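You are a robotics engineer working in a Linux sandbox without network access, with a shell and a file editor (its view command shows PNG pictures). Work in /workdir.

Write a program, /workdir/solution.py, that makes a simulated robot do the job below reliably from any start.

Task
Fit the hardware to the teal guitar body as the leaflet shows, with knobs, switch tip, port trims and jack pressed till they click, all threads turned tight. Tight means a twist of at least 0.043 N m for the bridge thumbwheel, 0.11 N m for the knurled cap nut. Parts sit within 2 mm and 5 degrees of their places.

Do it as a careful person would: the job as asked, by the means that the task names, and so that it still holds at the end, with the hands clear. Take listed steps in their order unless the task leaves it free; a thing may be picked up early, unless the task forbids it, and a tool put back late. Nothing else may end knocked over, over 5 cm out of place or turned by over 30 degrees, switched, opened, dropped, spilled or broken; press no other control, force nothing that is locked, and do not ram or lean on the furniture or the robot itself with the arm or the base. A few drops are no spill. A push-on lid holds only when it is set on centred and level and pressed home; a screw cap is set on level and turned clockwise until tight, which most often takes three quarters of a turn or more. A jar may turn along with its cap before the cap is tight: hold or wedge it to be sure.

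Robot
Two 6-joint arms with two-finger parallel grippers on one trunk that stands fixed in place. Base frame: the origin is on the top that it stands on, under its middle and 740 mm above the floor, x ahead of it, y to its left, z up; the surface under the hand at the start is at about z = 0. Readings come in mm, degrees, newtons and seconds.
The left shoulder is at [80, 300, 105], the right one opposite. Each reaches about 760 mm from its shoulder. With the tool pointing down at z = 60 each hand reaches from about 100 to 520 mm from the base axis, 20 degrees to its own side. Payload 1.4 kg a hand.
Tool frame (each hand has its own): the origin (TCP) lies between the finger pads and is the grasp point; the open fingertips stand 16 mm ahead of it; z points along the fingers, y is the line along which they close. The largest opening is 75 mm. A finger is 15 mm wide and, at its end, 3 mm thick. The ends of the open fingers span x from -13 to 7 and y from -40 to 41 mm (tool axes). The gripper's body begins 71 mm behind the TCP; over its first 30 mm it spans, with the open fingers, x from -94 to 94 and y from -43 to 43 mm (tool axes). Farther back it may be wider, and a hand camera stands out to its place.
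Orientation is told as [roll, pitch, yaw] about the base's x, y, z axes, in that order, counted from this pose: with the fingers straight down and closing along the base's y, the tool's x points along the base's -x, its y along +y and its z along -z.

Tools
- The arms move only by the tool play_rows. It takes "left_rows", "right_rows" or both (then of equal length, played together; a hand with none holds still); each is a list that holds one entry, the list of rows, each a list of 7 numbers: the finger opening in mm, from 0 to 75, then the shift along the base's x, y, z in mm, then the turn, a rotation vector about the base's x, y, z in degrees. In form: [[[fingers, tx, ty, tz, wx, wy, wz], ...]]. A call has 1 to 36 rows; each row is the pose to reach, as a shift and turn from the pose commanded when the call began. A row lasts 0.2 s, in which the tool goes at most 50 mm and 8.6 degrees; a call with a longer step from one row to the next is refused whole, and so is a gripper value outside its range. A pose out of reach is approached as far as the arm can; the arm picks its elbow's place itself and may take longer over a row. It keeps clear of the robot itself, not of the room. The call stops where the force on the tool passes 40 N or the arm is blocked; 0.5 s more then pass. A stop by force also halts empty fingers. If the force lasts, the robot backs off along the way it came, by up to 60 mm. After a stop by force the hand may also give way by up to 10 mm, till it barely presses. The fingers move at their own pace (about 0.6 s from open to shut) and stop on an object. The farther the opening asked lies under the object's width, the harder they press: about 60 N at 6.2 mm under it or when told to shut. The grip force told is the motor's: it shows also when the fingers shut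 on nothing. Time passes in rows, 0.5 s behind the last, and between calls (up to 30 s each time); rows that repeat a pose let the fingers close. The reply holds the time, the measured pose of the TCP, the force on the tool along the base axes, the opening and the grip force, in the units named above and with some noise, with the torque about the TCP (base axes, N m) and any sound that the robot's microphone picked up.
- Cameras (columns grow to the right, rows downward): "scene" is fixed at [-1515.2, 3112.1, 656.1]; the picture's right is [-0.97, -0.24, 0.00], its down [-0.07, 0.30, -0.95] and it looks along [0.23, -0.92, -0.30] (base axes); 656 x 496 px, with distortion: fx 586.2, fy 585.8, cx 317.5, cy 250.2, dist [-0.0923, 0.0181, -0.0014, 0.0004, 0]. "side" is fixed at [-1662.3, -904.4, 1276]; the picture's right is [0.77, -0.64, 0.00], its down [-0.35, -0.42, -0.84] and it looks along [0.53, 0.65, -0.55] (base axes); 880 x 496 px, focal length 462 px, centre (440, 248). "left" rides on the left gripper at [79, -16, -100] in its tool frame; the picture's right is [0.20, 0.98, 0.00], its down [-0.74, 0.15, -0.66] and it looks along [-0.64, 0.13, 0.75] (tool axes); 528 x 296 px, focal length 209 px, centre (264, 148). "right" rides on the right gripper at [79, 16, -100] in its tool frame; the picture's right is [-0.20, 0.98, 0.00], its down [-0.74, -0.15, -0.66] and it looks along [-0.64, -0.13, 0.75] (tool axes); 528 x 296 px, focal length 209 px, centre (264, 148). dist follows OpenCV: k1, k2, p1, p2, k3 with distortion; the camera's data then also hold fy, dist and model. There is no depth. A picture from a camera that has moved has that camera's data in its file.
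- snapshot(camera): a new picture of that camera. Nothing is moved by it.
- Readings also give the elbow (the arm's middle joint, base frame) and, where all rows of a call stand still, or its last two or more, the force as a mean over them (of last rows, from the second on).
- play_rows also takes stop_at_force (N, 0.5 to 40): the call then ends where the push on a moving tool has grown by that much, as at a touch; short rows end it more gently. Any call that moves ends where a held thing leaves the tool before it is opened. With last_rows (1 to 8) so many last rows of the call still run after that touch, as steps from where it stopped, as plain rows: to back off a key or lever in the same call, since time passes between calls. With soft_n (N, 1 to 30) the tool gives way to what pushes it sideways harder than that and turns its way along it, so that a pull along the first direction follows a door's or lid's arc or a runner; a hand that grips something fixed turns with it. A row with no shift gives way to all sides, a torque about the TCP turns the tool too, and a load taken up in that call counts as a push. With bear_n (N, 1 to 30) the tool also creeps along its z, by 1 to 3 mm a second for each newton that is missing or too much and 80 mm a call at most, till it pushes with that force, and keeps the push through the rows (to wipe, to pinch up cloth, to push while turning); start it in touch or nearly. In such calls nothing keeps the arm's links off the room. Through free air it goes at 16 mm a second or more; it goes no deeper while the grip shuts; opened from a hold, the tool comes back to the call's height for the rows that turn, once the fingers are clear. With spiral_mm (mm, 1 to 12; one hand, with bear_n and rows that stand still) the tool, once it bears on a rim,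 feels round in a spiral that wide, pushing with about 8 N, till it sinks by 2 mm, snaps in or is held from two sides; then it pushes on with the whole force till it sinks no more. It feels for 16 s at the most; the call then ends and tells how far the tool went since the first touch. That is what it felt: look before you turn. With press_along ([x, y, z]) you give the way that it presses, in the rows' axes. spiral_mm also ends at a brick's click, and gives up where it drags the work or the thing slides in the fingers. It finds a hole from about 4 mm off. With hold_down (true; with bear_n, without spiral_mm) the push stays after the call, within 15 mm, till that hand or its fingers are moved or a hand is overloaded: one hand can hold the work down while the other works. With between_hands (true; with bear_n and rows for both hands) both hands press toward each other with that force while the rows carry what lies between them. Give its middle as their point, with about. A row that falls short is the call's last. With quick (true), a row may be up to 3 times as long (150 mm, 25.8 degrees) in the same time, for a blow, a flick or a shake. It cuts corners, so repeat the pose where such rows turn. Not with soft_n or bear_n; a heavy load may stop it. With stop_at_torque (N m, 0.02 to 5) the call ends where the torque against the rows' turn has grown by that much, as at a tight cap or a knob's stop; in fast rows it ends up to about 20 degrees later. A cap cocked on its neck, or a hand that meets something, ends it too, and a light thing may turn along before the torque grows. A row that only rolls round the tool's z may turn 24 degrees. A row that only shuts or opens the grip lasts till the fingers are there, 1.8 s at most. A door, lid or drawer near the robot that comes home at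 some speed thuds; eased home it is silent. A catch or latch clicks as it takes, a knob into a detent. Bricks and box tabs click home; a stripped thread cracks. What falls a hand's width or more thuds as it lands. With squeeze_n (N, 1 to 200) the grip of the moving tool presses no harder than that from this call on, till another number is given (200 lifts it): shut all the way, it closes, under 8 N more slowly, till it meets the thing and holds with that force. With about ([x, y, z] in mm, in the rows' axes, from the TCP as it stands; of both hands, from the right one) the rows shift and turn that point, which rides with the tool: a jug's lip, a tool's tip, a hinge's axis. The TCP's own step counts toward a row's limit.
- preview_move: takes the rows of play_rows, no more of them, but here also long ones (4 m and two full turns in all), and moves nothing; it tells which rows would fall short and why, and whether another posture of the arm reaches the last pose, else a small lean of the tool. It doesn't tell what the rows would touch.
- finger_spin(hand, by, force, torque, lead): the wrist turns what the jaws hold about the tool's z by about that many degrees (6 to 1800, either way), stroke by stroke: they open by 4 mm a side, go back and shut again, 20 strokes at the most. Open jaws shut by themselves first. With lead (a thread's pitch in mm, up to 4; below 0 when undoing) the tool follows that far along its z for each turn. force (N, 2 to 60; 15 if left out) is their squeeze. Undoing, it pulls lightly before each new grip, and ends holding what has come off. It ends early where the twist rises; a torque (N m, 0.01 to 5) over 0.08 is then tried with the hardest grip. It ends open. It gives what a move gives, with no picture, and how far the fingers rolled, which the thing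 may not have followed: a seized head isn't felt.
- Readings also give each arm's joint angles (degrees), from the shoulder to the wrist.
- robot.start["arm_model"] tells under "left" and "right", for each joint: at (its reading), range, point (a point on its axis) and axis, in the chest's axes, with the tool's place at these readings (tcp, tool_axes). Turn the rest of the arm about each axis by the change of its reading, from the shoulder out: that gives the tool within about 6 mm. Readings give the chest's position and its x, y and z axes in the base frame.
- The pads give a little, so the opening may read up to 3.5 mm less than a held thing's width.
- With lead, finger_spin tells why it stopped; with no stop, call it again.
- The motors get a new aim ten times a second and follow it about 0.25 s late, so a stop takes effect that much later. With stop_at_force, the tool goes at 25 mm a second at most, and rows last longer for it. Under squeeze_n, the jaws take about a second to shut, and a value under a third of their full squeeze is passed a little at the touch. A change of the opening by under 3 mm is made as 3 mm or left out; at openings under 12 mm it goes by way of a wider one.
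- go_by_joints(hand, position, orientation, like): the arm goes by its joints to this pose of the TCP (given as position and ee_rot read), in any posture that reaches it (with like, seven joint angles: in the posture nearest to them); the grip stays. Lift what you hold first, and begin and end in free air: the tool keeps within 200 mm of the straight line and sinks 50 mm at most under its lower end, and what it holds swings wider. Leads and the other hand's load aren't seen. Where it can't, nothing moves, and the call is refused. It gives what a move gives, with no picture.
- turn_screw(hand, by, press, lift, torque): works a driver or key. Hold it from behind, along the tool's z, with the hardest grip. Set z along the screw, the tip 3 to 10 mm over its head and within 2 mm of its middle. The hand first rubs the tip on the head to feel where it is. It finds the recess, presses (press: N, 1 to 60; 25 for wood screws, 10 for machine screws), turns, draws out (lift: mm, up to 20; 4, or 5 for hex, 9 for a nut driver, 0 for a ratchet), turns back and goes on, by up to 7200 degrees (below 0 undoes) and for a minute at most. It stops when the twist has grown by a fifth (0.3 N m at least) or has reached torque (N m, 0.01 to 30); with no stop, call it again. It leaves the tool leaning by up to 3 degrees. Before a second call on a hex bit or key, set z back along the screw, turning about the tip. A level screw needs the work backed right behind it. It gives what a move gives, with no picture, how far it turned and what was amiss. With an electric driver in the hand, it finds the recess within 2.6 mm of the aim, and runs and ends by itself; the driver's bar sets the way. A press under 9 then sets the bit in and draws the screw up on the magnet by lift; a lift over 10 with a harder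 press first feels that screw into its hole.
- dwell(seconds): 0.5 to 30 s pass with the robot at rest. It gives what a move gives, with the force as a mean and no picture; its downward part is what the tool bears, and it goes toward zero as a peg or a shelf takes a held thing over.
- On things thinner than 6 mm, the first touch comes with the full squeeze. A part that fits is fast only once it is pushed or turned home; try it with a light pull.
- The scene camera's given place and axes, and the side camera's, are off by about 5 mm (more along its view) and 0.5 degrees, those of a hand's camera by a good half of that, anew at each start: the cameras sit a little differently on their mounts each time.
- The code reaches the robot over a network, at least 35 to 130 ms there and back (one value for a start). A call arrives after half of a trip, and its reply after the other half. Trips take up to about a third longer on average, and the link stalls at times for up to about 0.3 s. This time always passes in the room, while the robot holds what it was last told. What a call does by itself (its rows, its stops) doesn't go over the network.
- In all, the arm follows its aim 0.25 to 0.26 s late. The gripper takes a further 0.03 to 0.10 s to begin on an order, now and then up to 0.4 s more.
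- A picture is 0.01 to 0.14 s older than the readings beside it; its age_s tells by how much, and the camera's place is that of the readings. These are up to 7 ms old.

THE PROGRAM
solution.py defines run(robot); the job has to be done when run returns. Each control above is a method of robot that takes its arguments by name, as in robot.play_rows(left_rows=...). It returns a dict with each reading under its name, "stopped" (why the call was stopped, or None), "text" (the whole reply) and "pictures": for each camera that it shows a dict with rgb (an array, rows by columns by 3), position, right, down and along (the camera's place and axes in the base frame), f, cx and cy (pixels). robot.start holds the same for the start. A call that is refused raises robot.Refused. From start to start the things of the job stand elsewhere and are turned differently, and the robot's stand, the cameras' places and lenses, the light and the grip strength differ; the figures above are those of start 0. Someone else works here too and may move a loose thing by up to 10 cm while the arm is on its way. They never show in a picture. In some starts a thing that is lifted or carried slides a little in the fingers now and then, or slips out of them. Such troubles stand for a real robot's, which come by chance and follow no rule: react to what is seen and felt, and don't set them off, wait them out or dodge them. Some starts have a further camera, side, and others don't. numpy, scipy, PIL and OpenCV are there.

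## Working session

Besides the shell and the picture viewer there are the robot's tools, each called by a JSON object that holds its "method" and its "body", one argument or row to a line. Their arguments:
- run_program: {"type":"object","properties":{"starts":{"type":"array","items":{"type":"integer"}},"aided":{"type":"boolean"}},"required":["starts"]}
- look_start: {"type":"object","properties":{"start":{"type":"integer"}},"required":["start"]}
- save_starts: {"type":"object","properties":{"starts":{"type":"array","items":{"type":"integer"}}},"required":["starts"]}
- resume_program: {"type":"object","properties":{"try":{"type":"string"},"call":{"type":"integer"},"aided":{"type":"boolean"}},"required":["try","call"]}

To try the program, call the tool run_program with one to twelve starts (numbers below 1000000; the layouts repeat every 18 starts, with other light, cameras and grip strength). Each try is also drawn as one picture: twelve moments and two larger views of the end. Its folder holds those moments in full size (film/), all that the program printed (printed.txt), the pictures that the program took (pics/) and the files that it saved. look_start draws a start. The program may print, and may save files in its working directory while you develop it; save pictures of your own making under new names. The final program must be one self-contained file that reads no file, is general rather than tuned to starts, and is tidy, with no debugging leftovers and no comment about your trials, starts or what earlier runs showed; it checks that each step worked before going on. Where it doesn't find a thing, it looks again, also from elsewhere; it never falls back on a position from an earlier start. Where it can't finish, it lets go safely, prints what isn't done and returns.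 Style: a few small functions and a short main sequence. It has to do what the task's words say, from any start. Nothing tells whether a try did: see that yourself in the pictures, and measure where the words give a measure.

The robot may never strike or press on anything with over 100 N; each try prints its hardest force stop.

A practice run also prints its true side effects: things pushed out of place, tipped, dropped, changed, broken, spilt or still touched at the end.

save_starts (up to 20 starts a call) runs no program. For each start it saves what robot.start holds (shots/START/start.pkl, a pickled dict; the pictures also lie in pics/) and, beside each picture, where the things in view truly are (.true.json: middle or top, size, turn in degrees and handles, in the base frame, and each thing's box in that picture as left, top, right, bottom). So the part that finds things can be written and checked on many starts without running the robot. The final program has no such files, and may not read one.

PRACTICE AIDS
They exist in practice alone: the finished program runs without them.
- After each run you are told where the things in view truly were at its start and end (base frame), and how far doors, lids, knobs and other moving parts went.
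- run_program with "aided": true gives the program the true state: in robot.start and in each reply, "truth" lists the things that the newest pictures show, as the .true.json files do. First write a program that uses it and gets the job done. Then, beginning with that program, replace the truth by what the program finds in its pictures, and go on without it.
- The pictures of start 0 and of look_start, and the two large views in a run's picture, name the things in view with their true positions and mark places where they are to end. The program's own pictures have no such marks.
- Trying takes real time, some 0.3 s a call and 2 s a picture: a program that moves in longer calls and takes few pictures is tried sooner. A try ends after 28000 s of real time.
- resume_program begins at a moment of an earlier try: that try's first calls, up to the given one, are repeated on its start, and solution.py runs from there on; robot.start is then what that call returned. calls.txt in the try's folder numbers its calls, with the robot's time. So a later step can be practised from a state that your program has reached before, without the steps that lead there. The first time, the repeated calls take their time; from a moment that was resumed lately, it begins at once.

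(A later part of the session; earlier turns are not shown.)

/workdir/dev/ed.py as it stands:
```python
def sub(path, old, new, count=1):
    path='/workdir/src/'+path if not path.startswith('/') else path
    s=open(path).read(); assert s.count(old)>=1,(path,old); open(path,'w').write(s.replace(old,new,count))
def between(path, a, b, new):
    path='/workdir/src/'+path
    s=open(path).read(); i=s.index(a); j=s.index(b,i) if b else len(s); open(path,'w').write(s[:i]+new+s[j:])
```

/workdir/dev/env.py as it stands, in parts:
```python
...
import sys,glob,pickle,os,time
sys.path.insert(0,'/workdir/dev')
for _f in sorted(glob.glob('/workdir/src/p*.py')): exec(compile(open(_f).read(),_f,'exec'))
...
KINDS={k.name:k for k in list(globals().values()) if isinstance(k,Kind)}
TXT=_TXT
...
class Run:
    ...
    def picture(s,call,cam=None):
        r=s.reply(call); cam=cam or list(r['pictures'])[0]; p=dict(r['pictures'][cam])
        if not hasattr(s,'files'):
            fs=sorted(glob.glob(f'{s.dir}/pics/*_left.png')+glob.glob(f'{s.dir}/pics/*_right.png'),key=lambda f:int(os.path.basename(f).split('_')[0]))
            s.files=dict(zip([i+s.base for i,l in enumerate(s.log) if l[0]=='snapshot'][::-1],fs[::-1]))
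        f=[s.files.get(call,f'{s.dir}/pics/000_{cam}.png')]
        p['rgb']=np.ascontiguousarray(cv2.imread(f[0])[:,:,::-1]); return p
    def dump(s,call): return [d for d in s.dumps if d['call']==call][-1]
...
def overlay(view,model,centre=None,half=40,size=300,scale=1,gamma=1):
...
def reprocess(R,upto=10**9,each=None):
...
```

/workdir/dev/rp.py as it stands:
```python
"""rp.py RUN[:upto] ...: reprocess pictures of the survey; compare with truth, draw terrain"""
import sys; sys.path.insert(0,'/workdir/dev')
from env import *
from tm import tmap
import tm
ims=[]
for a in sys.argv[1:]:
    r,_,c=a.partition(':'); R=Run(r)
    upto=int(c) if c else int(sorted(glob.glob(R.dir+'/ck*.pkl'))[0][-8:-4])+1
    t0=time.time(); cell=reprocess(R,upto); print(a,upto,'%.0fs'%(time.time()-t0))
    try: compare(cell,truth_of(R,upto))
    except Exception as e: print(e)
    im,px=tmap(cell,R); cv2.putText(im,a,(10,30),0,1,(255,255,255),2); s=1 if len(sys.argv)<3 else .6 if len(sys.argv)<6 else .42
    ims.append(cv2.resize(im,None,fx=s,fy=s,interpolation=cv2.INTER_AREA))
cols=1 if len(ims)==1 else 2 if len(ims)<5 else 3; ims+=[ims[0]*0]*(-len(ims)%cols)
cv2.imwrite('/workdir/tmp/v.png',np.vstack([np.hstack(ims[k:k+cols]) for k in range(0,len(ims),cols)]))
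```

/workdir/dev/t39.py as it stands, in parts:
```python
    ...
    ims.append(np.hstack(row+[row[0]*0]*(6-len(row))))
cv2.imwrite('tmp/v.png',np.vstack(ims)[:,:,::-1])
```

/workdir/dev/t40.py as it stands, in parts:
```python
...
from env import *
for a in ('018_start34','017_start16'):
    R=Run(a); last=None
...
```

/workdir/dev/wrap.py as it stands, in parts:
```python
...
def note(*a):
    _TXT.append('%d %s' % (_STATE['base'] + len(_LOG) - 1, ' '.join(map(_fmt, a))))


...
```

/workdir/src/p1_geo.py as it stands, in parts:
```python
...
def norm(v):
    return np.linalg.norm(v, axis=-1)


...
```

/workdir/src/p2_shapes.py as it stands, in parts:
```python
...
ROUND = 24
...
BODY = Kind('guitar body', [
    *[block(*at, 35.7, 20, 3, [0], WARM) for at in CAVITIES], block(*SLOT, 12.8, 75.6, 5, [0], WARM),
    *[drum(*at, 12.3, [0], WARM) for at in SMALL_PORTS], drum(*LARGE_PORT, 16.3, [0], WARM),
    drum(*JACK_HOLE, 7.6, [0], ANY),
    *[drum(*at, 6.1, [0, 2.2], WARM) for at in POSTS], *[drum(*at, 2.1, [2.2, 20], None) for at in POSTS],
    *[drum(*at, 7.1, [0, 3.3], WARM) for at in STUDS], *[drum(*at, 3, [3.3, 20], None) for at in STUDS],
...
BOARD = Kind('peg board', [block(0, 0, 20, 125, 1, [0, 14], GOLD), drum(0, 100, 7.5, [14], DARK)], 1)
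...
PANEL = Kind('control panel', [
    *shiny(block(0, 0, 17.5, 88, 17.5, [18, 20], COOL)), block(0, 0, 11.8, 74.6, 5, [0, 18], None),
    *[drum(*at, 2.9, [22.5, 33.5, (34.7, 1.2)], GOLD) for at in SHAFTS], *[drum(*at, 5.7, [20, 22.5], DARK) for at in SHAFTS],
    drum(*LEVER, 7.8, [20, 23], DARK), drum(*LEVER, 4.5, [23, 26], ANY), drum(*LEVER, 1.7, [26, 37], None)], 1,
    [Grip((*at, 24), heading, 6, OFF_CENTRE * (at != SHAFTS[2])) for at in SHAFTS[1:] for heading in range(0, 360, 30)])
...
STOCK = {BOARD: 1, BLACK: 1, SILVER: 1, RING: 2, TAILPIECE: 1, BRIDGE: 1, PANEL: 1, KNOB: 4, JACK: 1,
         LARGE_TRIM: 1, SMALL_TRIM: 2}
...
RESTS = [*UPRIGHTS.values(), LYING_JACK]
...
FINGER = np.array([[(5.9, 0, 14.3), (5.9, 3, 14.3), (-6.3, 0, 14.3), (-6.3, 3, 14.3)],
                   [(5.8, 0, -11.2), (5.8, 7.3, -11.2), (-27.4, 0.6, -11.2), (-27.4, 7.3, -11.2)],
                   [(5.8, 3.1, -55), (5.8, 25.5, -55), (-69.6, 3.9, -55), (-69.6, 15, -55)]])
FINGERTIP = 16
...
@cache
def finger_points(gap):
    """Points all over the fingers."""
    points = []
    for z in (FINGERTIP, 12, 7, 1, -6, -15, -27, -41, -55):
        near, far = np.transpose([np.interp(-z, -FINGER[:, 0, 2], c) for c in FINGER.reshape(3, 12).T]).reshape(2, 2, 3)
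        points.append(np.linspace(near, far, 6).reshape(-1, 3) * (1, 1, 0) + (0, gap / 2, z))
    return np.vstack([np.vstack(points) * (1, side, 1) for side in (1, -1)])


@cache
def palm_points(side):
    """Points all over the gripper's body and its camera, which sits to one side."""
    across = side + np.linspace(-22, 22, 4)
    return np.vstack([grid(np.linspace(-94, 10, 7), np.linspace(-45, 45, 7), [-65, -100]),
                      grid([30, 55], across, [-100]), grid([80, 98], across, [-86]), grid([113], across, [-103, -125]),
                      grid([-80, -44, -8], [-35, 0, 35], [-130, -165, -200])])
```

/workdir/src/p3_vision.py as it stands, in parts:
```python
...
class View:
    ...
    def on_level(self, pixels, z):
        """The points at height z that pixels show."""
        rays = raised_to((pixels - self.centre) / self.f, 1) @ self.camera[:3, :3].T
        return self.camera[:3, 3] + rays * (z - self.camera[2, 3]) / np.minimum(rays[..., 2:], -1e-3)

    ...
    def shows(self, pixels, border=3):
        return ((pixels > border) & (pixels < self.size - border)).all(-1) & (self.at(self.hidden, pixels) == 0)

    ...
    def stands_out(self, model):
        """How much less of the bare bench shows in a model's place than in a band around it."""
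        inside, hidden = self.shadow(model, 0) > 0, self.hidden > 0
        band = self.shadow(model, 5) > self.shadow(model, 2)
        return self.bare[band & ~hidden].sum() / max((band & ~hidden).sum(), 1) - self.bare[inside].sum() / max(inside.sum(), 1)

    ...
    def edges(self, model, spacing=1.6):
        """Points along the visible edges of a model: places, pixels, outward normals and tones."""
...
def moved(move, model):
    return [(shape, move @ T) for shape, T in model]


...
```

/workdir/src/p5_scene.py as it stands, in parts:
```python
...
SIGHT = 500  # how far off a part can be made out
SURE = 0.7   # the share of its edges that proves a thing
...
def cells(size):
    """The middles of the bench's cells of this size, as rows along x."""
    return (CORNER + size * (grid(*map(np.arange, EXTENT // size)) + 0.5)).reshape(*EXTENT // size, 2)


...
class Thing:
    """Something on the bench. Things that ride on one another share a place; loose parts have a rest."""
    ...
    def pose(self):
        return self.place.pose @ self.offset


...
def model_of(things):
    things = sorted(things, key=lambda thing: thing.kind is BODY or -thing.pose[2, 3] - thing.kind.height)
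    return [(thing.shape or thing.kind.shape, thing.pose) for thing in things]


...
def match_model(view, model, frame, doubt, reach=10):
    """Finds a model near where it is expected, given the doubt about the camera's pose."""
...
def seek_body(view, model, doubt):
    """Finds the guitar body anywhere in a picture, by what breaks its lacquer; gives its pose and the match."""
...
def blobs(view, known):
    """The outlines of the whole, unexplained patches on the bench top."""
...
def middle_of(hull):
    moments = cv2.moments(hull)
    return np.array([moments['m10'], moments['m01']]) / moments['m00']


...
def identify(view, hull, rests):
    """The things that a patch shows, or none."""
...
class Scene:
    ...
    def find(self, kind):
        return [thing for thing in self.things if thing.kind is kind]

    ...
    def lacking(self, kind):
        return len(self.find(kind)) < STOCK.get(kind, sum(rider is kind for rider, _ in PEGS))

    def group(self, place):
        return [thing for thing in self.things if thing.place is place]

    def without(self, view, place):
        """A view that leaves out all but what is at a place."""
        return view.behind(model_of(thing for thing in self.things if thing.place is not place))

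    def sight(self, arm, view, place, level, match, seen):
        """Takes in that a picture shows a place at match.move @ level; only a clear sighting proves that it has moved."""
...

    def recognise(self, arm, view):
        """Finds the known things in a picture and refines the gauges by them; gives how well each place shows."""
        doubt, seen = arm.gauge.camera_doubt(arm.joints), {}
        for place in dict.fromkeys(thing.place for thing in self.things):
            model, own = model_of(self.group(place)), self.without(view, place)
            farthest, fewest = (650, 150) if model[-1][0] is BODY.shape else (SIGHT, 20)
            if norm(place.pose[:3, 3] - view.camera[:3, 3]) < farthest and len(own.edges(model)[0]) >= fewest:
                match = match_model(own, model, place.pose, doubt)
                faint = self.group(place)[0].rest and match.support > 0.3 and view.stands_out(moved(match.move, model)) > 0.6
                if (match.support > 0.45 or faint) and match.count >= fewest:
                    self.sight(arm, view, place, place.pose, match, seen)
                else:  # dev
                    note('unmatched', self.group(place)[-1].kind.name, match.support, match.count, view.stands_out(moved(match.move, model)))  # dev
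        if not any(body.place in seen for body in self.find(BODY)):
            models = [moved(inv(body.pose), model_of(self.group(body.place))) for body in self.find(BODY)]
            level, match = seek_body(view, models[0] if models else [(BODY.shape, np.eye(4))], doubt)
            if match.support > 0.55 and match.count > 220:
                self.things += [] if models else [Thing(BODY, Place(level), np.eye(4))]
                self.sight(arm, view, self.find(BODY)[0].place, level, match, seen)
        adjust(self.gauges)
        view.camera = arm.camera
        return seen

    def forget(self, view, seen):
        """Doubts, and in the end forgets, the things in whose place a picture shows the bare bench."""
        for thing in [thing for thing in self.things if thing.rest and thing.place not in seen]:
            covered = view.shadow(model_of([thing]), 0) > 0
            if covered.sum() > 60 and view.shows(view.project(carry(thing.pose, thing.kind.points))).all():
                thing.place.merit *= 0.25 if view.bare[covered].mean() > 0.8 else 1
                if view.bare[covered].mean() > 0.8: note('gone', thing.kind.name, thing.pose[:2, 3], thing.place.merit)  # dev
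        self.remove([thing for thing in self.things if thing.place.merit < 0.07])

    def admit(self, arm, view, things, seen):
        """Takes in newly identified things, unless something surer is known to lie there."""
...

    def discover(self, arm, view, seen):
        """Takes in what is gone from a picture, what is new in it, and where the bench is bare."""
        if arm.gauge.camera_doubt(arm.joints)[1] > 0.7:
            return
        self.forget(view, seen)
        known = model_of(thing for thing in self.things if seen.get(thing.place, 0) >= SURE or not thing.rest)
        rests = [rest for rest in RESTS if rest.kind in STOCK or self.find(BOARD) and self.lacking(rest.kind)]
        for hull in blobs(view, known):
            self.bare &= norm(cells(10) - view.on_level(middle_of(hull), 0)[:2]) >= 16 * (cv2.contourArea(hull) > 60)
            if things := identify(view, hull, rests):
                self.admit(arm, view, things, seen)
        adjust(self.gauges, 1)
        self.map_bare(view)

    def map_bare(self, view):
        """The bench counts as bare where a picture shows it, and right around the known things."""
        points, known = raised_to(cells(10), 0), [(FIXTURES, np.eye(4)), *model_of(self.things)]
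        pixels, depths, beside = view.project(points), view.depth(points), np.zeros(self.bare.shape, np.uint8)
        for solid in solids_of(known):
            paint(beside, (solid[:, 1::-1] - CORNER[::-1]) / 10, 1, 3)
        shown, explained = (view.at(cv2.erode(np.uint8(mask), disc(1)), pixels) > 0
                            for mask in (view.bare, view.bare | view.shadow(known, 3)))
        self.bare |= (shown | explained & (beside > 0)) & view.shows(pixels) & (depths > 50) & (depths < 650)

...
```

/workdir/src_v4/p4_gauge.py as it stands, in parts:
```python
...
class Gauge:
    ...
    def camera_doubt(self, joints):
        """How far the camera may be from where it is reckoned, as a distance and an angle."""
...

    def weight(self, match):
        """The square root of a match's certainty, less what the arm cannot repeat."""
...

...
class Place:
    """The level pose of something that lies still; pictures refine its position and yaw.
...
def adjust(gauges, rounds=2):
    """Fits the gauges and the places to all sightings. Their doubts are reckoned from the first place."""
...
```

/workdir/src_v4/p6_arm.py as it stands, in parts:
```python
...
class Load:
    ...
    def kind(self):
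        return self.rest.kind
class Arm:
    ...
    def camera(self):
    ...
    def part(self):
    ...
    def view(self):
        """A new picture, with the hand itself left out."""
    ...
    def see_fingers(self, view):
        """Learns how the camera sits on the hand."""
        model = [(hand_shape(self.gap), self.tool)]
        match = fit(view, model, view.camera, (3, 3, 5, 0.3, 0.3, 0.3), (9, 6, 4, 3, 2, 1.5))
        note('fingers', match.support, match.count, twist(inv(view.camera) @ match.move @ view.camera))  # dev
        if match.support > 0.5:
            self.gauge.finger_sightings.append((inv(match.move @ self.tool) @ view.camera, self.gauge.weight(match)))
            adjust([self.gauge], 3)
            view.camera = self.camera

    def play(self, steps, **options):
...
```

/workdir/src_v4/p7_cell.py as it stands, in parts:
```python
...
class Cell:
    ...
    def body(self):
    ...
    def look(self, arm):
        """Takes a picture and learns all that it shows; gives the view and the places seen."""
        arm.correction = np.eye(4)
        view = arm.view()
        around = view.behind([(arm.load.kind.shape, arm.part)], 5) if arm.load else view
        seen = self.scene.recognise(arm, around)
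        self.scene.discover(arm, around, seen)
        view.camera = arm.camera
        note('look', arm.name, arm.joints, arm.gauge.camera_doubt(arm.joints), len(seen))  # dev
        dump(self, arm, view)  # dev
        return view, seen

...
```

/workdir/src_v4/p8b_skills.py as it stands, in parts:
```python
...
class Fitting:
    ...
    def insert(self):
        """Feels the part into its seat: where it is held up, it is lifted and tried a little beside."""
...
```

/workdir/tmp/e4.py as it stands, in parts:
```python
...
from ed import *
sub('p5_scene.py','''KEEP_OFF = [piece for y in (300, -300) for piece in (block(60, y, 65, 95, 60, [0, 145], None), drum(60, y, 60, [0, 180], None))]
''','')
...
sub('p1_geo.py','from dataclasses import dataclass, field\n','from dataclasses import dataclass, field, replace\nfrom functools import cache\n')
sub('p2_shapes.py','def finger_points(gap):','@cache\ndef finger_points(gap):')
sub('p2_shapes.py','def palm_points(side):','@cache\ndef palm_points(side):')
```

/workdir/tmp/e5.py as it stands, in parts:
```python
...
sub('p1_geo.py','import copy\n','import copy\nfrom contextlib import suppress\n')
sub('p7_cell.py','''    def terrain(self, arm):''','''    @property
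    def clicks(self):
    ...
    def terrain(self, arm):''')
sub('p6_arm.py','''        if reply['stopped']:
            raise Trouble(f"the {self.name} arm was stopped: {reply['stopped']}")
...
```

```bash
cd /workdir; cat > dev/t41.py <<'E'
import sys; sys.path.insert(0,'/workdir/dev')
from env import *
R=Run('018_start34'); ims=[]
def each(i,cell,arm,v):
    if cell.scene.find(PANEL): print(i,arm.name,cell.scene.find(PANEL)[0].pose[:2,3],cell.body.pose[:2,3],arm.gauge.camera_doubt(arm.joints))
    if i in (37,41,43,45): ims.append(overlay(v,model_of(cell.scene.things),scale=1.3))
cell=reprocess(R,87,each)
print('\n'.join(l[:120] for l in TXT if 39<=int(l.split()[0])<=45 and 'cand' not in l))
cv2.imwrite('tmp/v.png',np.vstack([np.hstack(ims[:2]),np.hstack(ims[2:])])[:,:,::-1])
E
python3 dev/t41.py | tail -52; grep -n "panel" runs/018_start34/log.txt | awk '$1+0>0' | sed -n '12,26p' | cut -c1-130
```

```text
23 left [336.47 -12.26] [ 365.76 -286.7 ] [1.2  0.16]
26 left [336.17 -12.21] [ 365.15 -286.89] [0.97 0.15]
28 left [336.28 -11.87] [ 365.32 -286.65] [0.78 0.15]
30 left [336.38 -11.81] [ 365.71 -286.49] [1.04 0.17]
32 left [336.37 -11.58] [ 365.77 -286.37] [0.73 0.14]
34 left [336.38 -11.57] [ 365.92 -286.3 ] [0.74 0.14]
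37 left [336.53 -11.53] [ 365.88 -286.36] [0.8  0.14]
41 right [335.55 -12.89] [ 364.69 -287.72] [3.86 0.72]
43 right [361.11 -15.3 ] [ 360.21 -287.66] [0.54 0.13]
45 right [360.74 -15.38] [ 360.15 -287.72] [0.54 0.13]
47 right [360.44 -15.37] [ 359.37 -287.79] [0.57 0.15]
49 right [360.59 -15.37] [ 359.69 -287.76] [0.56 0.14]
51 right [360.6  -15.51] [ 359.68 -287.9 ] [2.14 0.4 ]
53 right [360.45 -15.38] [ 359.58 -287.8 ] [2.06 0.38]
56 right [360.68 -15.47] [ 360.03 -287.9 ] [0.94 0.18]
58 right [360.58 -15.52] [ 359.93 -287.94] [0.83 0.16]
60 right [360.6  -15.16] [ 359.76 -287.58] [1.36 0.27]
62 right [360.76 -15.31] [ 359.74 -287.68] [1.1  0.23]
64 right [360.77 -15.31] [ 359.74 -287.68] [1.32 0.23]
67 right [360.68 -15.3 ] [ 359.87 -287.74] [0.71 0.14]
69 right [360.69 -15.32] [ 359.89 -287.78] [0.68 0.15]
71 right [360.73 -15.31] [ 360.   -287.76] [0.69 0.16]
73 right [360.7  -15.35] [ 359.94 -287.84] [0.8  0.15]
75 right [360.71 -15.34] [ 359.93 -287.81] [1.   0.18]
77 right [360.66 -15.39] [ 359.96 -287.88] [0.8  0.18]
79 right [360.61 -15.4 ] [ 359.93 -287.86] [0.83 0.15]
81 right [360.68 -15.39] [ 359.96 -287.86] [0.66 0.14]
83 right [360.74 -15.43] [ 360.04 -287.88] [0.79 0.16]
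85 right [360.72 -15.47] [ 360.03 -287.91] [0.7  0.15]
41 fingers 0.80 352 [-3.53 -1.98 4.20 0.09 -0.04 -0.07]
41 sight guitar body 0.80 529 1.15 [-14.1 0.54 -3.36 0.97 1.11 2.03]
41 sight bridge 0.74 102 2.20 [-20.3 3.12 -2.31 5.57 -0.30 0.59]
41 sight large port trim 0.63 101 1.17 [-25.8 7.15 -0.14 1.85 1.15 3.55]
41 sight small port trim 0.75 105 1.14 [-25.9 0.62 2.65 0.99 0.59 -0.24]
41 sight control panel 0.64 286 2.49 [4.79 -1.51 3.10 2.66 1.87 2.48]
41 look right [6.58 -4.59 108.8 63.3 16.9 5.29] [3.86 0.72] 5
43 fingers 0.80 351 [-0.54 -0.23 0.01 -0.09 0.18 -0.06]
43 sight guitar body 0.82 509 2.59 [-0.96 1.44 -0.12 -0.24 0.14 0.27]
43 sight bridge 0.62 57 1.87 [-2.61 0.78 -0.38 0.11 -0.09 0.37]
43 sight tailpiece 0.79 21 7.38 [-14.3 6.19 -2.94 0.07 -0.08 0.41]
43 sight large port trim 0.57 110 1.75 [-2.38 2.92 -2.46 -0.23 0.12 0.25]
43 sight small port trim 0.72 107 1.79 [-2.83 1.48 -1.26 -0.34 -0.02 0.07]
43 sight control panel 0.60 339 3.04 [-4.37 0.24 0.58 0.88 0.83 1.14]
43 look right [7.25 -12.1 114.7 61.5 7.72 8.93] [0.54 0.13] 6
45 fingers 0.69 352 [0.18 -0.17 0.10 -0.06 -0.11 -0.06]
45 sight guitar body 0.82 640 1.74 [0.45 0.55 0.28 -0.15 -0.29 0.24]
45 sight bridge 0.85 101 1.58 [-1.14 -0.91 1.52 0.80 0.21 0.81]
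45 sight tailpiece 0.85 47 1.03 [-1.32 0.66 1.25 0.16 -0.27 0.75]
45 unmatched control panel 0.27 113 0.64
45 new pickup ring [407.0 -556.8] 32.1 0.87
45 sight pickup ring 0.99 152 1.24 [-2.20 3.56 2.75 -0.04 -0.03 0.01]
45 look right [17.0 3.21 103.2 76.1 -21.4 7.54] [0.54 0.13] 4
151:45 unmatched control panel 0.26 113
154:45 cand control panel 1 [406.6 -554.0] 0.50 0.09 246 0.92 [0.27 0.13 -0.19]
155:45 cand control panel 1 [406.6 -554.0] 0.50 0.07 251 0.92 [0.27 0.13 -0.19]
572:343 unmatched control panel 0.33 191
769:493 sight control panel 0.58 364 3.87 [2.92 2.90 -1.13 0.19 -0.18 0.10]
792:508 sight control panel 0.78 28 3.37 [2.55 -3.59 0.09 0.06 0.05 -0.83]
829:536 sight control panel 0.82 73 1.36 [1.28 -2.31 1.39 0.34 -0.02 -0.65]
887:636 unmatched control panel 0.32 124
932:676 unmatched control panel 0.35 137
1219:980 unmatched control panel 0.44 83
1226:992 unmatched control panel 0.41 84
1234:1001 unmatched control panel 0.41 82
1254:1022 sight control panel 0.47 261 3.24 [-2.41 -3.41 3.37 0.25 0.03 -0.09]
1289:1055 sight control panel 0.72 72 1.86 [1.19 -4.47 2.50 0.42 0.05 0.45]
1318:1099 sight control panel 0.61 422 4.14 [0.33 2.06 -1.22 -0.29 -0.48 0.07]
```

View /workdir/tmp/v.png

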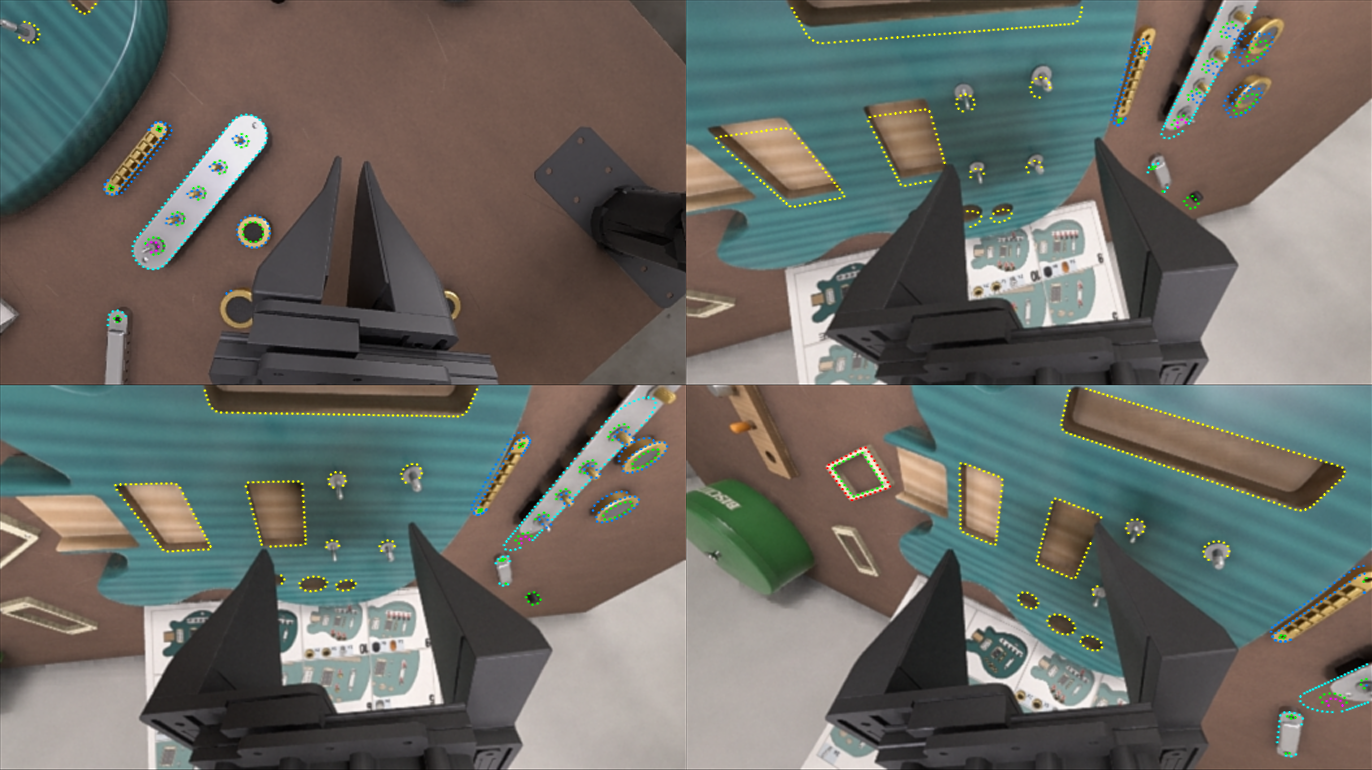

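```bash
cd /workdir; cat > /tmp/e3.py <<'E'
import sys; sys.path.insert(0,'/workdir/dev')
from ed import *
between('p5_scene.py','    def recognise(','    def forget(','''    def check_place(self, arm, view, place, seen):
        """Looks for the things of a place near where they are expected."""
        model, own, loose = model_of(self.group(place)), self.without(view, place), self.group(place)[0].rest
        farthest, fewest = (SIGHT, 20) if loose else (650, 150)
        if norm(place.pose[:3, 3] - view.camera[:3, 3]) < farthest and len(own.edges(model)[0]) >= fewest:
            match = match_model(own, model, place.pose, arm.gauge.camera_doubt(arm.joints))
            faint = loose and match.support > 0.3 and view.stands_out(moved(match.move, model)) > 0.6
            if (match.support > 0.45 or faint) and match.count >= fewest:
                self.sight(arm, view, place, place.pose, match, seen)
            else:  # dev
                note('unmatched', self.group(place)[-1].kind.name, match.support, match.count, view.stands_out(moved(match.move, model)))  # dev

    def check_body(self, arm, view, seen):
        """Looks for the body where it is expected, then all over the picture."""
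        model = [(BODY.shape, np.eye(4))]
        for body in self.find(BODY):
            self.check_place(arm, view, body.place, seen)
            model = moved(inv(body.pose), model_of(self.group(body.place)))
        if not seen:
            level, match = seek_body(view, model, arm.gauge.camera_doubt(arm.joints))
            if match.support > 0.55 and match.count > 220:
                self.things = self.things or [Thing(BODY, Place(level), np.eye(4))]
                self.sight(arm, view, self.find(BODY)[0].place, level, match, seen)

    def refine(self, arm, view):
        adjust(self.gauges)
        view.camera = arm.camera

    def update(self, arm, view):
        """Learns all that a picture shows, and refines the gauges by it; gives how well each place shows."""
        seen = {}
        self.check_body(arm, view, seen)
        self.refine(arm, view)
        if arm.gauge.camera_doubt(arm.joints)[1] < 0.75:
            for place in dict.fromkeys(thing.place for thing in self.things if thing.rest):
                self.check_place(arm, view, place, seen)
            self.refine(arm, view)
            self.forget(view, seen)
            self.discover(arm, view, seen)
            self.refine(arm, view)
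            self.map_bare(view)
        return seen

''')
between('p5_scene.py','    def discover(','    def map_bare(','''    def discover(self, arm, view, seen):
        """Takes in what is new in a picture."""
        known = model_of(thing for thing in self.things if seen.get(thing.place, 0) >= SURE or not thing.rest)
        rests = [rest for rest in RESTS if rest.kind in STOCK or self.find(BOARD) and self.lacking(rest.kind)]
        for hull in blobs(view, known):
            self.bare &= norm(cells(10) - view.on_level(middle_of(hull), 0)[:2]) >= 16 * (cv2.contourArea(hull) > 60)
            if things := identify(view, hull, rests):
                self.admit(arm, view, things, seen)

''')
sub('p7_cell.py','''        seen = self.scene.recognise(arm, around)
        self.scene.discover(arm, around, seen)
''','''        seen = self.scene.update(arm, around)
''')
# finger calibration touches the mount only
sub('p6_arm.py','''            self.gauge.finger_sightings.append((inv(match.move @ self.tool) @ view.camera, self.gauge.weight(match)))
            adjust([self.gauge], 3)
''','''            self.gauge.finger_sightings.append((inv(match.move @ self.tool) @ view.camera, self.gauge.weight(match)))
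            if not self.gauge.sightings:
                adjust([self.gauge], 3)
''')
# ---- fingers: denser, with the way that they shut
between('p2_shapes.py','@cache\ndef finger_points','@cache\ndef palm_points','''@cache
def finger_points(*gaps):
    """Points all over the fingers, at each of these openings."""
    points = []
    for z in (FINGERTIP, 12, 8, 4, 0, -5, -10, -15, -21, -27, -34, -41, -48, -55):
        near, far = np.transpose([np.interp(-z, -FINGER[:, 0, 2], c) for c in FINGER.reshape(3, 12).T]).reshape(2, 2, 3)
        points.append(np.linspace(near, far, 5).reshape(-1, 3) * (1, 1, 0) + (0, 0, z))
    return np.vstack([(np.vstack(points) + (0, gap / 2, 0)) * (1, side, 1) for gap in gaps for side in (1, -1)])


@cache
def palm_points(side):'''.replace('@cache\ndef palm_points(side):',''))
E
python3 /tmp/e3.py; sed -n '/^def finger_points/,$p' src/p2_shapes.py; (python3 dev/rp.py 018_start{18,19,23,24,25,28,29,30,31} 2>&1 | cut -c1-220 > /tmp/a.txt &  python3 dev/rp.py 018_start{32,33,34} 017_start{10,11,12,14,15,16} 2>&1 | cut -c1-220 > /tmp/b.txt; wait); cat /tmp/a.txt /tmp/b.txt | grep -v 'missing \[\]\|FALSE' | tr '\n' ' ' | sed 's/01[678]_start/\n&/g'; grep -c FALSE /tmp/a.txt /tmp/b.txt
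```

```text
def finger_points(*gaps):
    """Points all over the fingers, at each of these openings."""
    points = []
    for z in (FINGERTIP, 12, 8, 4, 0, -5, -10, -15, -21, -27, -34, -41, -48, -55):
        near, far = np.transpose([np.interp(-z, -FINGER[:, 0, 2], c) for c in FINGER.reshape(3, 12).T]).reshape(2, 2, 3)
        points.append(np.linspace(near, far, 5).reshape(-1, 3) * (1, 1, 0) + (0, 0, z))
    return np.vstack([(np.vstack(points) + (0, gap / 2, 0)) * (1, side, 1) for gap in gaps for side in (1, -1)])


@cache
def palm_points(side):
    """Points all over the gripper's body and its camera, which sits to one side."""
    across = side + np.linspace(-22, 22, 4)
    return np.vstack([grid(np.linspace(-94, 10, 7), np.linspace(-45, 45, 7), [-65, -100]),
                      grid([30, 55], across, [-100]), grid([80, 98], across, [-86]), grid([113], across, [-103, -125]),
                      grid([-80, -44, -8], [-35, 0, 35], [-130, -165, -200])])

018_start18 94 26s    found 22 of 22 shift [-2.81  1.53] scale 1.0001 yaw 0.49 err med 0.6 max 2.0 control panel 
018_start19 85 25s    found 22 of 22 shift [5.33 0.57] scale 1.0011 yaw 0.09 err med 0.4 max 9.5 knob 
018_start23 89 26s    found 22 of 22 shift [12.11 -1.05] scale 0.9993 yaw 0.26 err med 0.5 max 1.5 guitar body 
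018_start24 68 21s    found 22 of 22 shift [11.3   3.24] scale 1.0006 yaw 0.44 err med 0.6 max 3.5 control panel 
018_start25 68 23s    found 22 of 22 shift [5.24 5.44] scale 1.0002 yaw 0.29 err med 0.5 max 5.4 jack 
018_start28 85 23s    found 22 of 22 shift [-4.87 -4.63] scale 1.0004 yaw -0.33 err med 0.6 max 1.8 knob 
018_start29 80 20s    found 18 of 18 shift [-2.9  -1.67] scale 1.0005 yaw -0.03 err med 0.4 max 1.1 small port trim 
018_start30 84 24s    missing [('bridge', [62.0, -157.0])]    found 21 of 22 shift [7.93 1.27] scale 1.0003 yaw 0.49 err med 0.5 max 1.9 guitar body 
018_start31 85 21s    missing [('silver pickup', [399.0, -631.0])]    found 21 of 22 shift [ 3.25 -1.97] scale 0.9991 yaw -0.29 err med 0.6 max 2.6 guitar body 
018_start32 82 26s    found 22 of 22 shift [10.29  7.24] scale 0.9995 yaw 0.49 err med 0.3 max 2.4 guitar body 
018_start33 71 26s    found 22 of 22 shift [-7.04  1.95] scale 0.9997 yaw 0.04 err med 0.4 max 2.2 guitar body 
018_start34 86 27s    found 16 of 16 shift [-9.4   0.08] scale 0.9998 yaw 0.14 err med 0.5 max 1.2 knob 
017_start10 84 23s    found 17 of 17 shift [-6.33 -4.54] scale 1.0019 yaw -0.53 err med 0.7 max 2.2 knob 
017_start11 81 24s    found 22 of 22 shift [-2.83 -0.41] scale 1.0004 yaw -0.01 err med 0.6 max 1.8 guitar body 
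017_start12 85 25s    found 16 of 16 shift [6.23 1.36] scale 0.9993 yaw 0.35 err med 0.5 max 1.1 bridge 
017_start14 75 26s    found 22 of 22 shift [12.72  5.86] scale 1.0000 yaw 0.33 err med 0.5 max 2.3 guitar body 
017_start15 73 20s    found 22 of 22 shift [-6.82  1.05] scale 0.9995 yaw 0.04 err med 0.5 max 2.1 guitar body 
017_start16 80 18s    found 17 of 17 shift [-9.06 -0.79] scale 1.0009 yaw 0.17 err med 0.5 max 1.6 knob /tmp/a.txt:4
/tmp/b.txt:22
```

```bash
cd /workdir; sed -i 's/        adjust(self.gauges)\n//' src/p5_scene.py; python3 - <<'E'
import sys; sys.path.insert(0,'/workdir/dev')
from ed import *
sub('p5_scene.py','''    def refine(self, arm, view):
        adjust(self.gauges)''','''    def refine(self, arm, view, rounds=1):
        adjust(self.gauges, rounds)''')
sub('p5_scene.py','''        self.check_body(arm, view, seen)
        self.refine(arm, view)''','''        self.check_body(arm, view, seen)
        self.refine(arm, view, 2)''')
E
ls -t dev/*.py | head -12; grep -l "capsule\|60.6\|seg" dev/*.py; cat dev/t33.py | head -50; cat dev/x5.py | head -40
```

```text
dev/t41.py
dev/t40.py
dev/t39.py
dev/rp.py
dev/t38.py
dev/t37.py
dev/t36.py
dev/rw.py
dev/pv.py
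dev/tm.py
dev/ev.py
dev/t35.py
dev/e3.py
dev/t33.py
dev/t_parts5.py
from t32 import *
from scipy.optimize import differential_evolution
S=[(hit,T) for s,hit,T,_ in D if 135<T[1,3]<470 and T[2,3]<85]
H=np.array([T for h,T in S if h]); F=np.array([T for h,T in S if not h])
F=np.concatenate([F]+[d[3][-1:] for d in D if d[1] and len(d[3]) and 135<d[2][1,3]<470])
print(len(H),len(F))
def dist(T,p,kind):
    x0,x1,hy,h,R,a,b=p
    if kind=='sphere': P=carry(T,[(b/3,0,a)])
    elif kind=='capsule': P=carry(T,np.linspace((0,0,a),(b,0,-60),12))
    elif kind=='two': P=carry(T,[(0,b,a),(0,-b,a)])
    elif kind=='fingers': P=carry(T,finger_points(20))
    q=np.maximum(np.maximum((x0,300-hy,-50)-P,P-(x1,300+hy,h)),0)
    return norm(q).min(1)-R
for kind in ('sphere','capsule','two','fingers'):
    def loss(p):
        dh,df=dist(H,p,kind),dist(F,p,kind)
        return -np.exp(-(dh/2.5)**2).sum()+2*np.tanh(np.maximum(-dh-2,0)/3).sum()+2*np.tanh(np.maximum(-df-1,0)/3).sum()
    r=differential_evolution(loss,[(-10,60),(60,130),(50,130),(-30,60),(12,90),(-30,25),(-40,40)],seed=1,maxiter=120,popsize=20,tol=1e-4,polish=False)
    dh=dist(H,r.x,kind); print(kind,round(r.fun,1),r.x,'exact',(abs(dh)<2.5).sum(),'viol',(dh<-3).sum(),(dist(F,r.x,kind)<-2).sum(),flush=True)
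def trial(robot):
    cell = Cell(robot)
    arm = cell.arms[0]
    arm.follow(np.linspace(arm.joints, np.array([-20., -10, 80, 60, 0, 0]), 40))
    rng = np.random.default_rng(int(abs(robot.start['left_position'][0] * 10 + robot.start['right_position'][0] * 1000 + robot.start['right_position'][2] * 77777)))
    out = []
    for gap in (0, 35, 75):
        arm.grip(gap); n = 0
        while n < 70:
            x, z, head, tilt = rng.uniform((10, 18, -180, -35), (120, 34, 180, 45))
            way = [(x, 115, h) for h in (220, 160, 110, 60)] + [(x, y, z) for y in np.arange(115, 216, 5)]
            J = solve_joints(inv(arm.gauge.shoulder) @ np.array([aimed(p, head, tilt) for p in way]))
            ok = room_in(J) > 4
            if not ok[:17].all(): continue
            J = J[:np.argmin(np.r_[ok, False])]; n += 1
            path = np.vstack([np.linspace(arm.joints, J[0], 13)[1:-1], J])
            path[:11, 1] -= 10 * np.sin(np.pi * np.arange(1, 12) / 12)
            try:
                r = robot._robot.preview_move(left_rows=[[[float(gap), *map(float, s)] for s in arm.steps_by(path)]])
                out.append((path, gap, r['text']))
            except robot.Refused as e:
                out.append((path, gap, 'REFUSED ' + str(e)))
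    _pk.dump(out, open('prev.pkl', 'wb'))
```

```bash
cd /workdir; cat dev/t32.py dev/t35.py | head -70
```

```text
import sys; sys.path.insert(0,'/workdir/dev')
from env import *
import re
D=[]
for s in (10,11,12,14,15,16):
    for p,t in pickle.load(open(f'/workdir/runs/017_start{s}/prev.pkl','rb')):
        T=SHOULDERS['left']@chain(p)[-1]
        m=re.search(r'\(row (\d+): the arm would meet the robot.s body; short by ([\d.]+) mm and ([\d.]+)',t)
        if 'every row' in t: D.append((s,0,T[-1],T[11:]))
        elif m and int(m[1])>13 and float(m[3])<1:
            k=int(m[1])-1; D.append((s,1,flat(z=float(m[2]))@T[k],T[11:k]))
if __name__=='__main__':
    print(len(D),sum(d[1] for d in D))
    im=np.full((900,1500,3),255,np.uint8)
    def px(x,y,o): return int(o+(x+40)*2.4/1),int(880-(y+0)*1.8)
    for s,hit,T,_ in D:
        x,y,z=T[:3,3]
        if y<0: continue
        c=(int((y)*3),int(800-(x+30)*3.6))
        if hit: cv2.putText(im,'%d'%z,(c[0]-8,c[1]+4),0,0.42,(0,0,200),1,cv2.LINE_AA)
        else: cv2.circle(im,c,3,(0,160,0),-1)
    for y in range(0,500,50): cv2.putText(im,str(y),(y*3,890),0,0.5,(0,0,0)); cv2.line(im,(y*3,0),(y*3,870),(220,220,220))
    for x in range(0,200,50): cv2.putText(im,str(x),(0,int(800-(x+30)*3.6)),0,0.5,(0,0,0)); cv2.line(im,(0,int(800-(x+30)*3.6)),(1500,int(800-(x+30)*3.6)),(220,220,220))
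    cv2.imwrite('/workdir/tmp/a.png',im)
from env import *
import t32,t34
from scipy.optimize import differential_evolution
H=[(20,T) for s,h,T,_ in t32.D if h]+[(g,T) for g,T in t34.B]
F=[(20,T) for s,h,T,_ in t32.D if not h]+[(20,d[3][-1]) for d in t32.D if d[1] and len(d[3])]+[(g,flat(y=-5)@T) for g,T in t34.B]
def pts(L):
    P=np.array([carry(T,np.vstack([finger_points(g)[::3],finger_points(g)[2::12],palm_points(-16)])) for g,T in L]); P[...,1]=abs(P[...,1]); return P.astype(np.float32)
nf=len(finger_points(20)[::3])+len(finger_points(20)[2::12])
PH,PF=pts(H),pts(F); print(PH.shape,PF.shape)
def caps(p): return [((p[0],300-p[1],p[2]),(p[0],300+p[1],p[2]),p[3]),((60,300,0),(60,300,p[4]),p[5]),((0,0,0),(0,0,900),p[6]),((0,0,0),(0,0,p[7]),p[8])]
def dist(P,p,each=False):
    d=[]
    for a,b,r in caps(p):
        q=P-np.clip(P,np.float32(a),np.float32(b)); e=np.sqrt((q*q).sum(-1)); e[:,nf:]-=p[9]; d.append(e.min(1)-r)
    return np.array(d) if each else np.min(d,0)
def loss(p):
    dh,df=dist(PH,p),dist(PF,p)
    return np.tanh(np.maximum(dh,0)/8).sum()+np.tanh(np.maximum(-df,0)/8).sum()+np.tanh(np.maximum(-dh,0)/8).sum()*0.5
r=differential_evolution(loss,[(50,70),(50,110),(-20,30),(40,90),(60,200),(40,110),(30,90),(0,90),(40,110),(-15,15)],seed=1,maxiter=45,popsize=8,tol=1e-4,polish=False)
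dh,df=dist(PH,r.x),dist(PF,r.x); print(r.fun,r.x); q=[1,5,25,50,75,90,95,99]
print('hits',np.percentile(dh,q)); print('free',np.percentile(df,q)); print(np.bincount(dist(PH,r.x,True).argmin(0)))
for k in np.argsort(-dh)[:14]: print(round(dh[k]),H[k][0],H[k][1][:3,3].round(),H[k][1][:3,0],H[k][1][:3,2])
```

```bash
cd /workdir; cat > dev/t42.py <<'E'
import sys; sys.path.insert(0,'/workdir/dev')
from env import *
import re,collections
nums=lambda s:[float(x) for x in re.findall(r'-?\d+\.?\d*',s)]
P=collections.defaultdict(list)
for d in glob.glob('/workdir/runs/018_start*'):
    R=Run(os.path.basename(d)); pr=None
    for l in open(d+'/log.txt'):
        m=re.match(r'(\d+) (TRY|PROBE) ([a-z ]+?) (-?\d.*)',l)
        if not m: continue
        v=nums(m[4]); k=KINDS[m[3]]
        if m[2]=='PROBE':
            D=R.dump(int(m[1])); part=D['tool']@D['load'][1]
            ac=D['tool'][:2,1] if k.turns==ROUND else part[:2,0]; ac=ac/norm(ac)
            pr=np.array(v[4:6])-ac*min(4.3,0.62*k.points[:,0].max())
        elif pr is not None:
            P[k.name].append((*pr,*(np.array(v[3:5])-v[1:3]),abs(v[5]-v[9])<1.5)); pr=None
for n,p in P.items():
    p=np.array(p); p=p[(norm(p[:,:2])<3)&(norm(p[:,2:4])<3)]; f=p[p[:,4]>0]
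    g=lambda p:(p[:,:2]*p[:,2:4]).sum()/max((p[:,:2]**2).sum(),1e-9)
    print('%-16s n %d probe rms %.2f try rms %.2f gain %.2f | failed n %d try rms %.2f gain %.2f'%(n,len(p),np.sqrt((p[:,:2]**2).mean()),np.sqrt((p[:,2:4]**2).mean()),g(p),len(f),np.sqrt((f[:,2:4]**2).mean()) if len(f) else 0,g(f)))
E
python3 dev/t42.py
```

```text
black pickup     n 15 probe rms 0.57 try rms 0.54 gain 0.02 | failed n 3 try rms 0.54 gain -0.30
silver pickup    n 15 probe rms 0.78 try rms 0.79 gain 0.26 | failed n 2 try rms 1.17 gain -1.15
pickup ring      n 23 probe rms 0.76 try rms 0.47 gain 0.19 | failed n 0 try rms 0.00 gain 0.00
tailpiece        n 15 probe rms 0.65 try rms 0.63 gain 0.01 | failed n 3 try rms 0.57 gain -0.36
cap nut          n 24 probe rms 0.66 try rms 0.51 gain 0.10 | failed n 1 try rms 1.58 gain -5.68
thumbwheel       n 27 probe rms 0.65 try rms 0.45 gain -0.03 | failed n 4 try rms 0.92 gain -0.19
bridge           n 12 probe rms 0.61 try rms 0.33 gain 0.14 | failed n 0 try rms 0.00 gain 0.00
control panel    n 26 probe rms 1.12 try rms 0.83 gain 0.46 | failed n 6 try rms 0.97 gain 0.49
switch tip       n 15 probe rms 1.14 try rms 0.63 gain 0.00 | failed n 4 try rms 0.87 gain -0.05
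knob             n 68 probe rms 0.69 try rms 0.60 gain 0.10 | failed n 17 try rms 0.99 gain 0.28
jack             n 14 probe rms 1.33 try rms 1.14 gain 0.62 | failed n 5 try rms 1.68 gain 1.05
large port trim  n 12 probe rms 0.55 try rms 0.47 gain -0.10 | failed n 1 try rms 0.60 gain -0.89
small port trim  n 32 probe rms 0.70 try rms 0.50 gain -0.00 | failed n 14 try rms 0.57 gain -0.08
```

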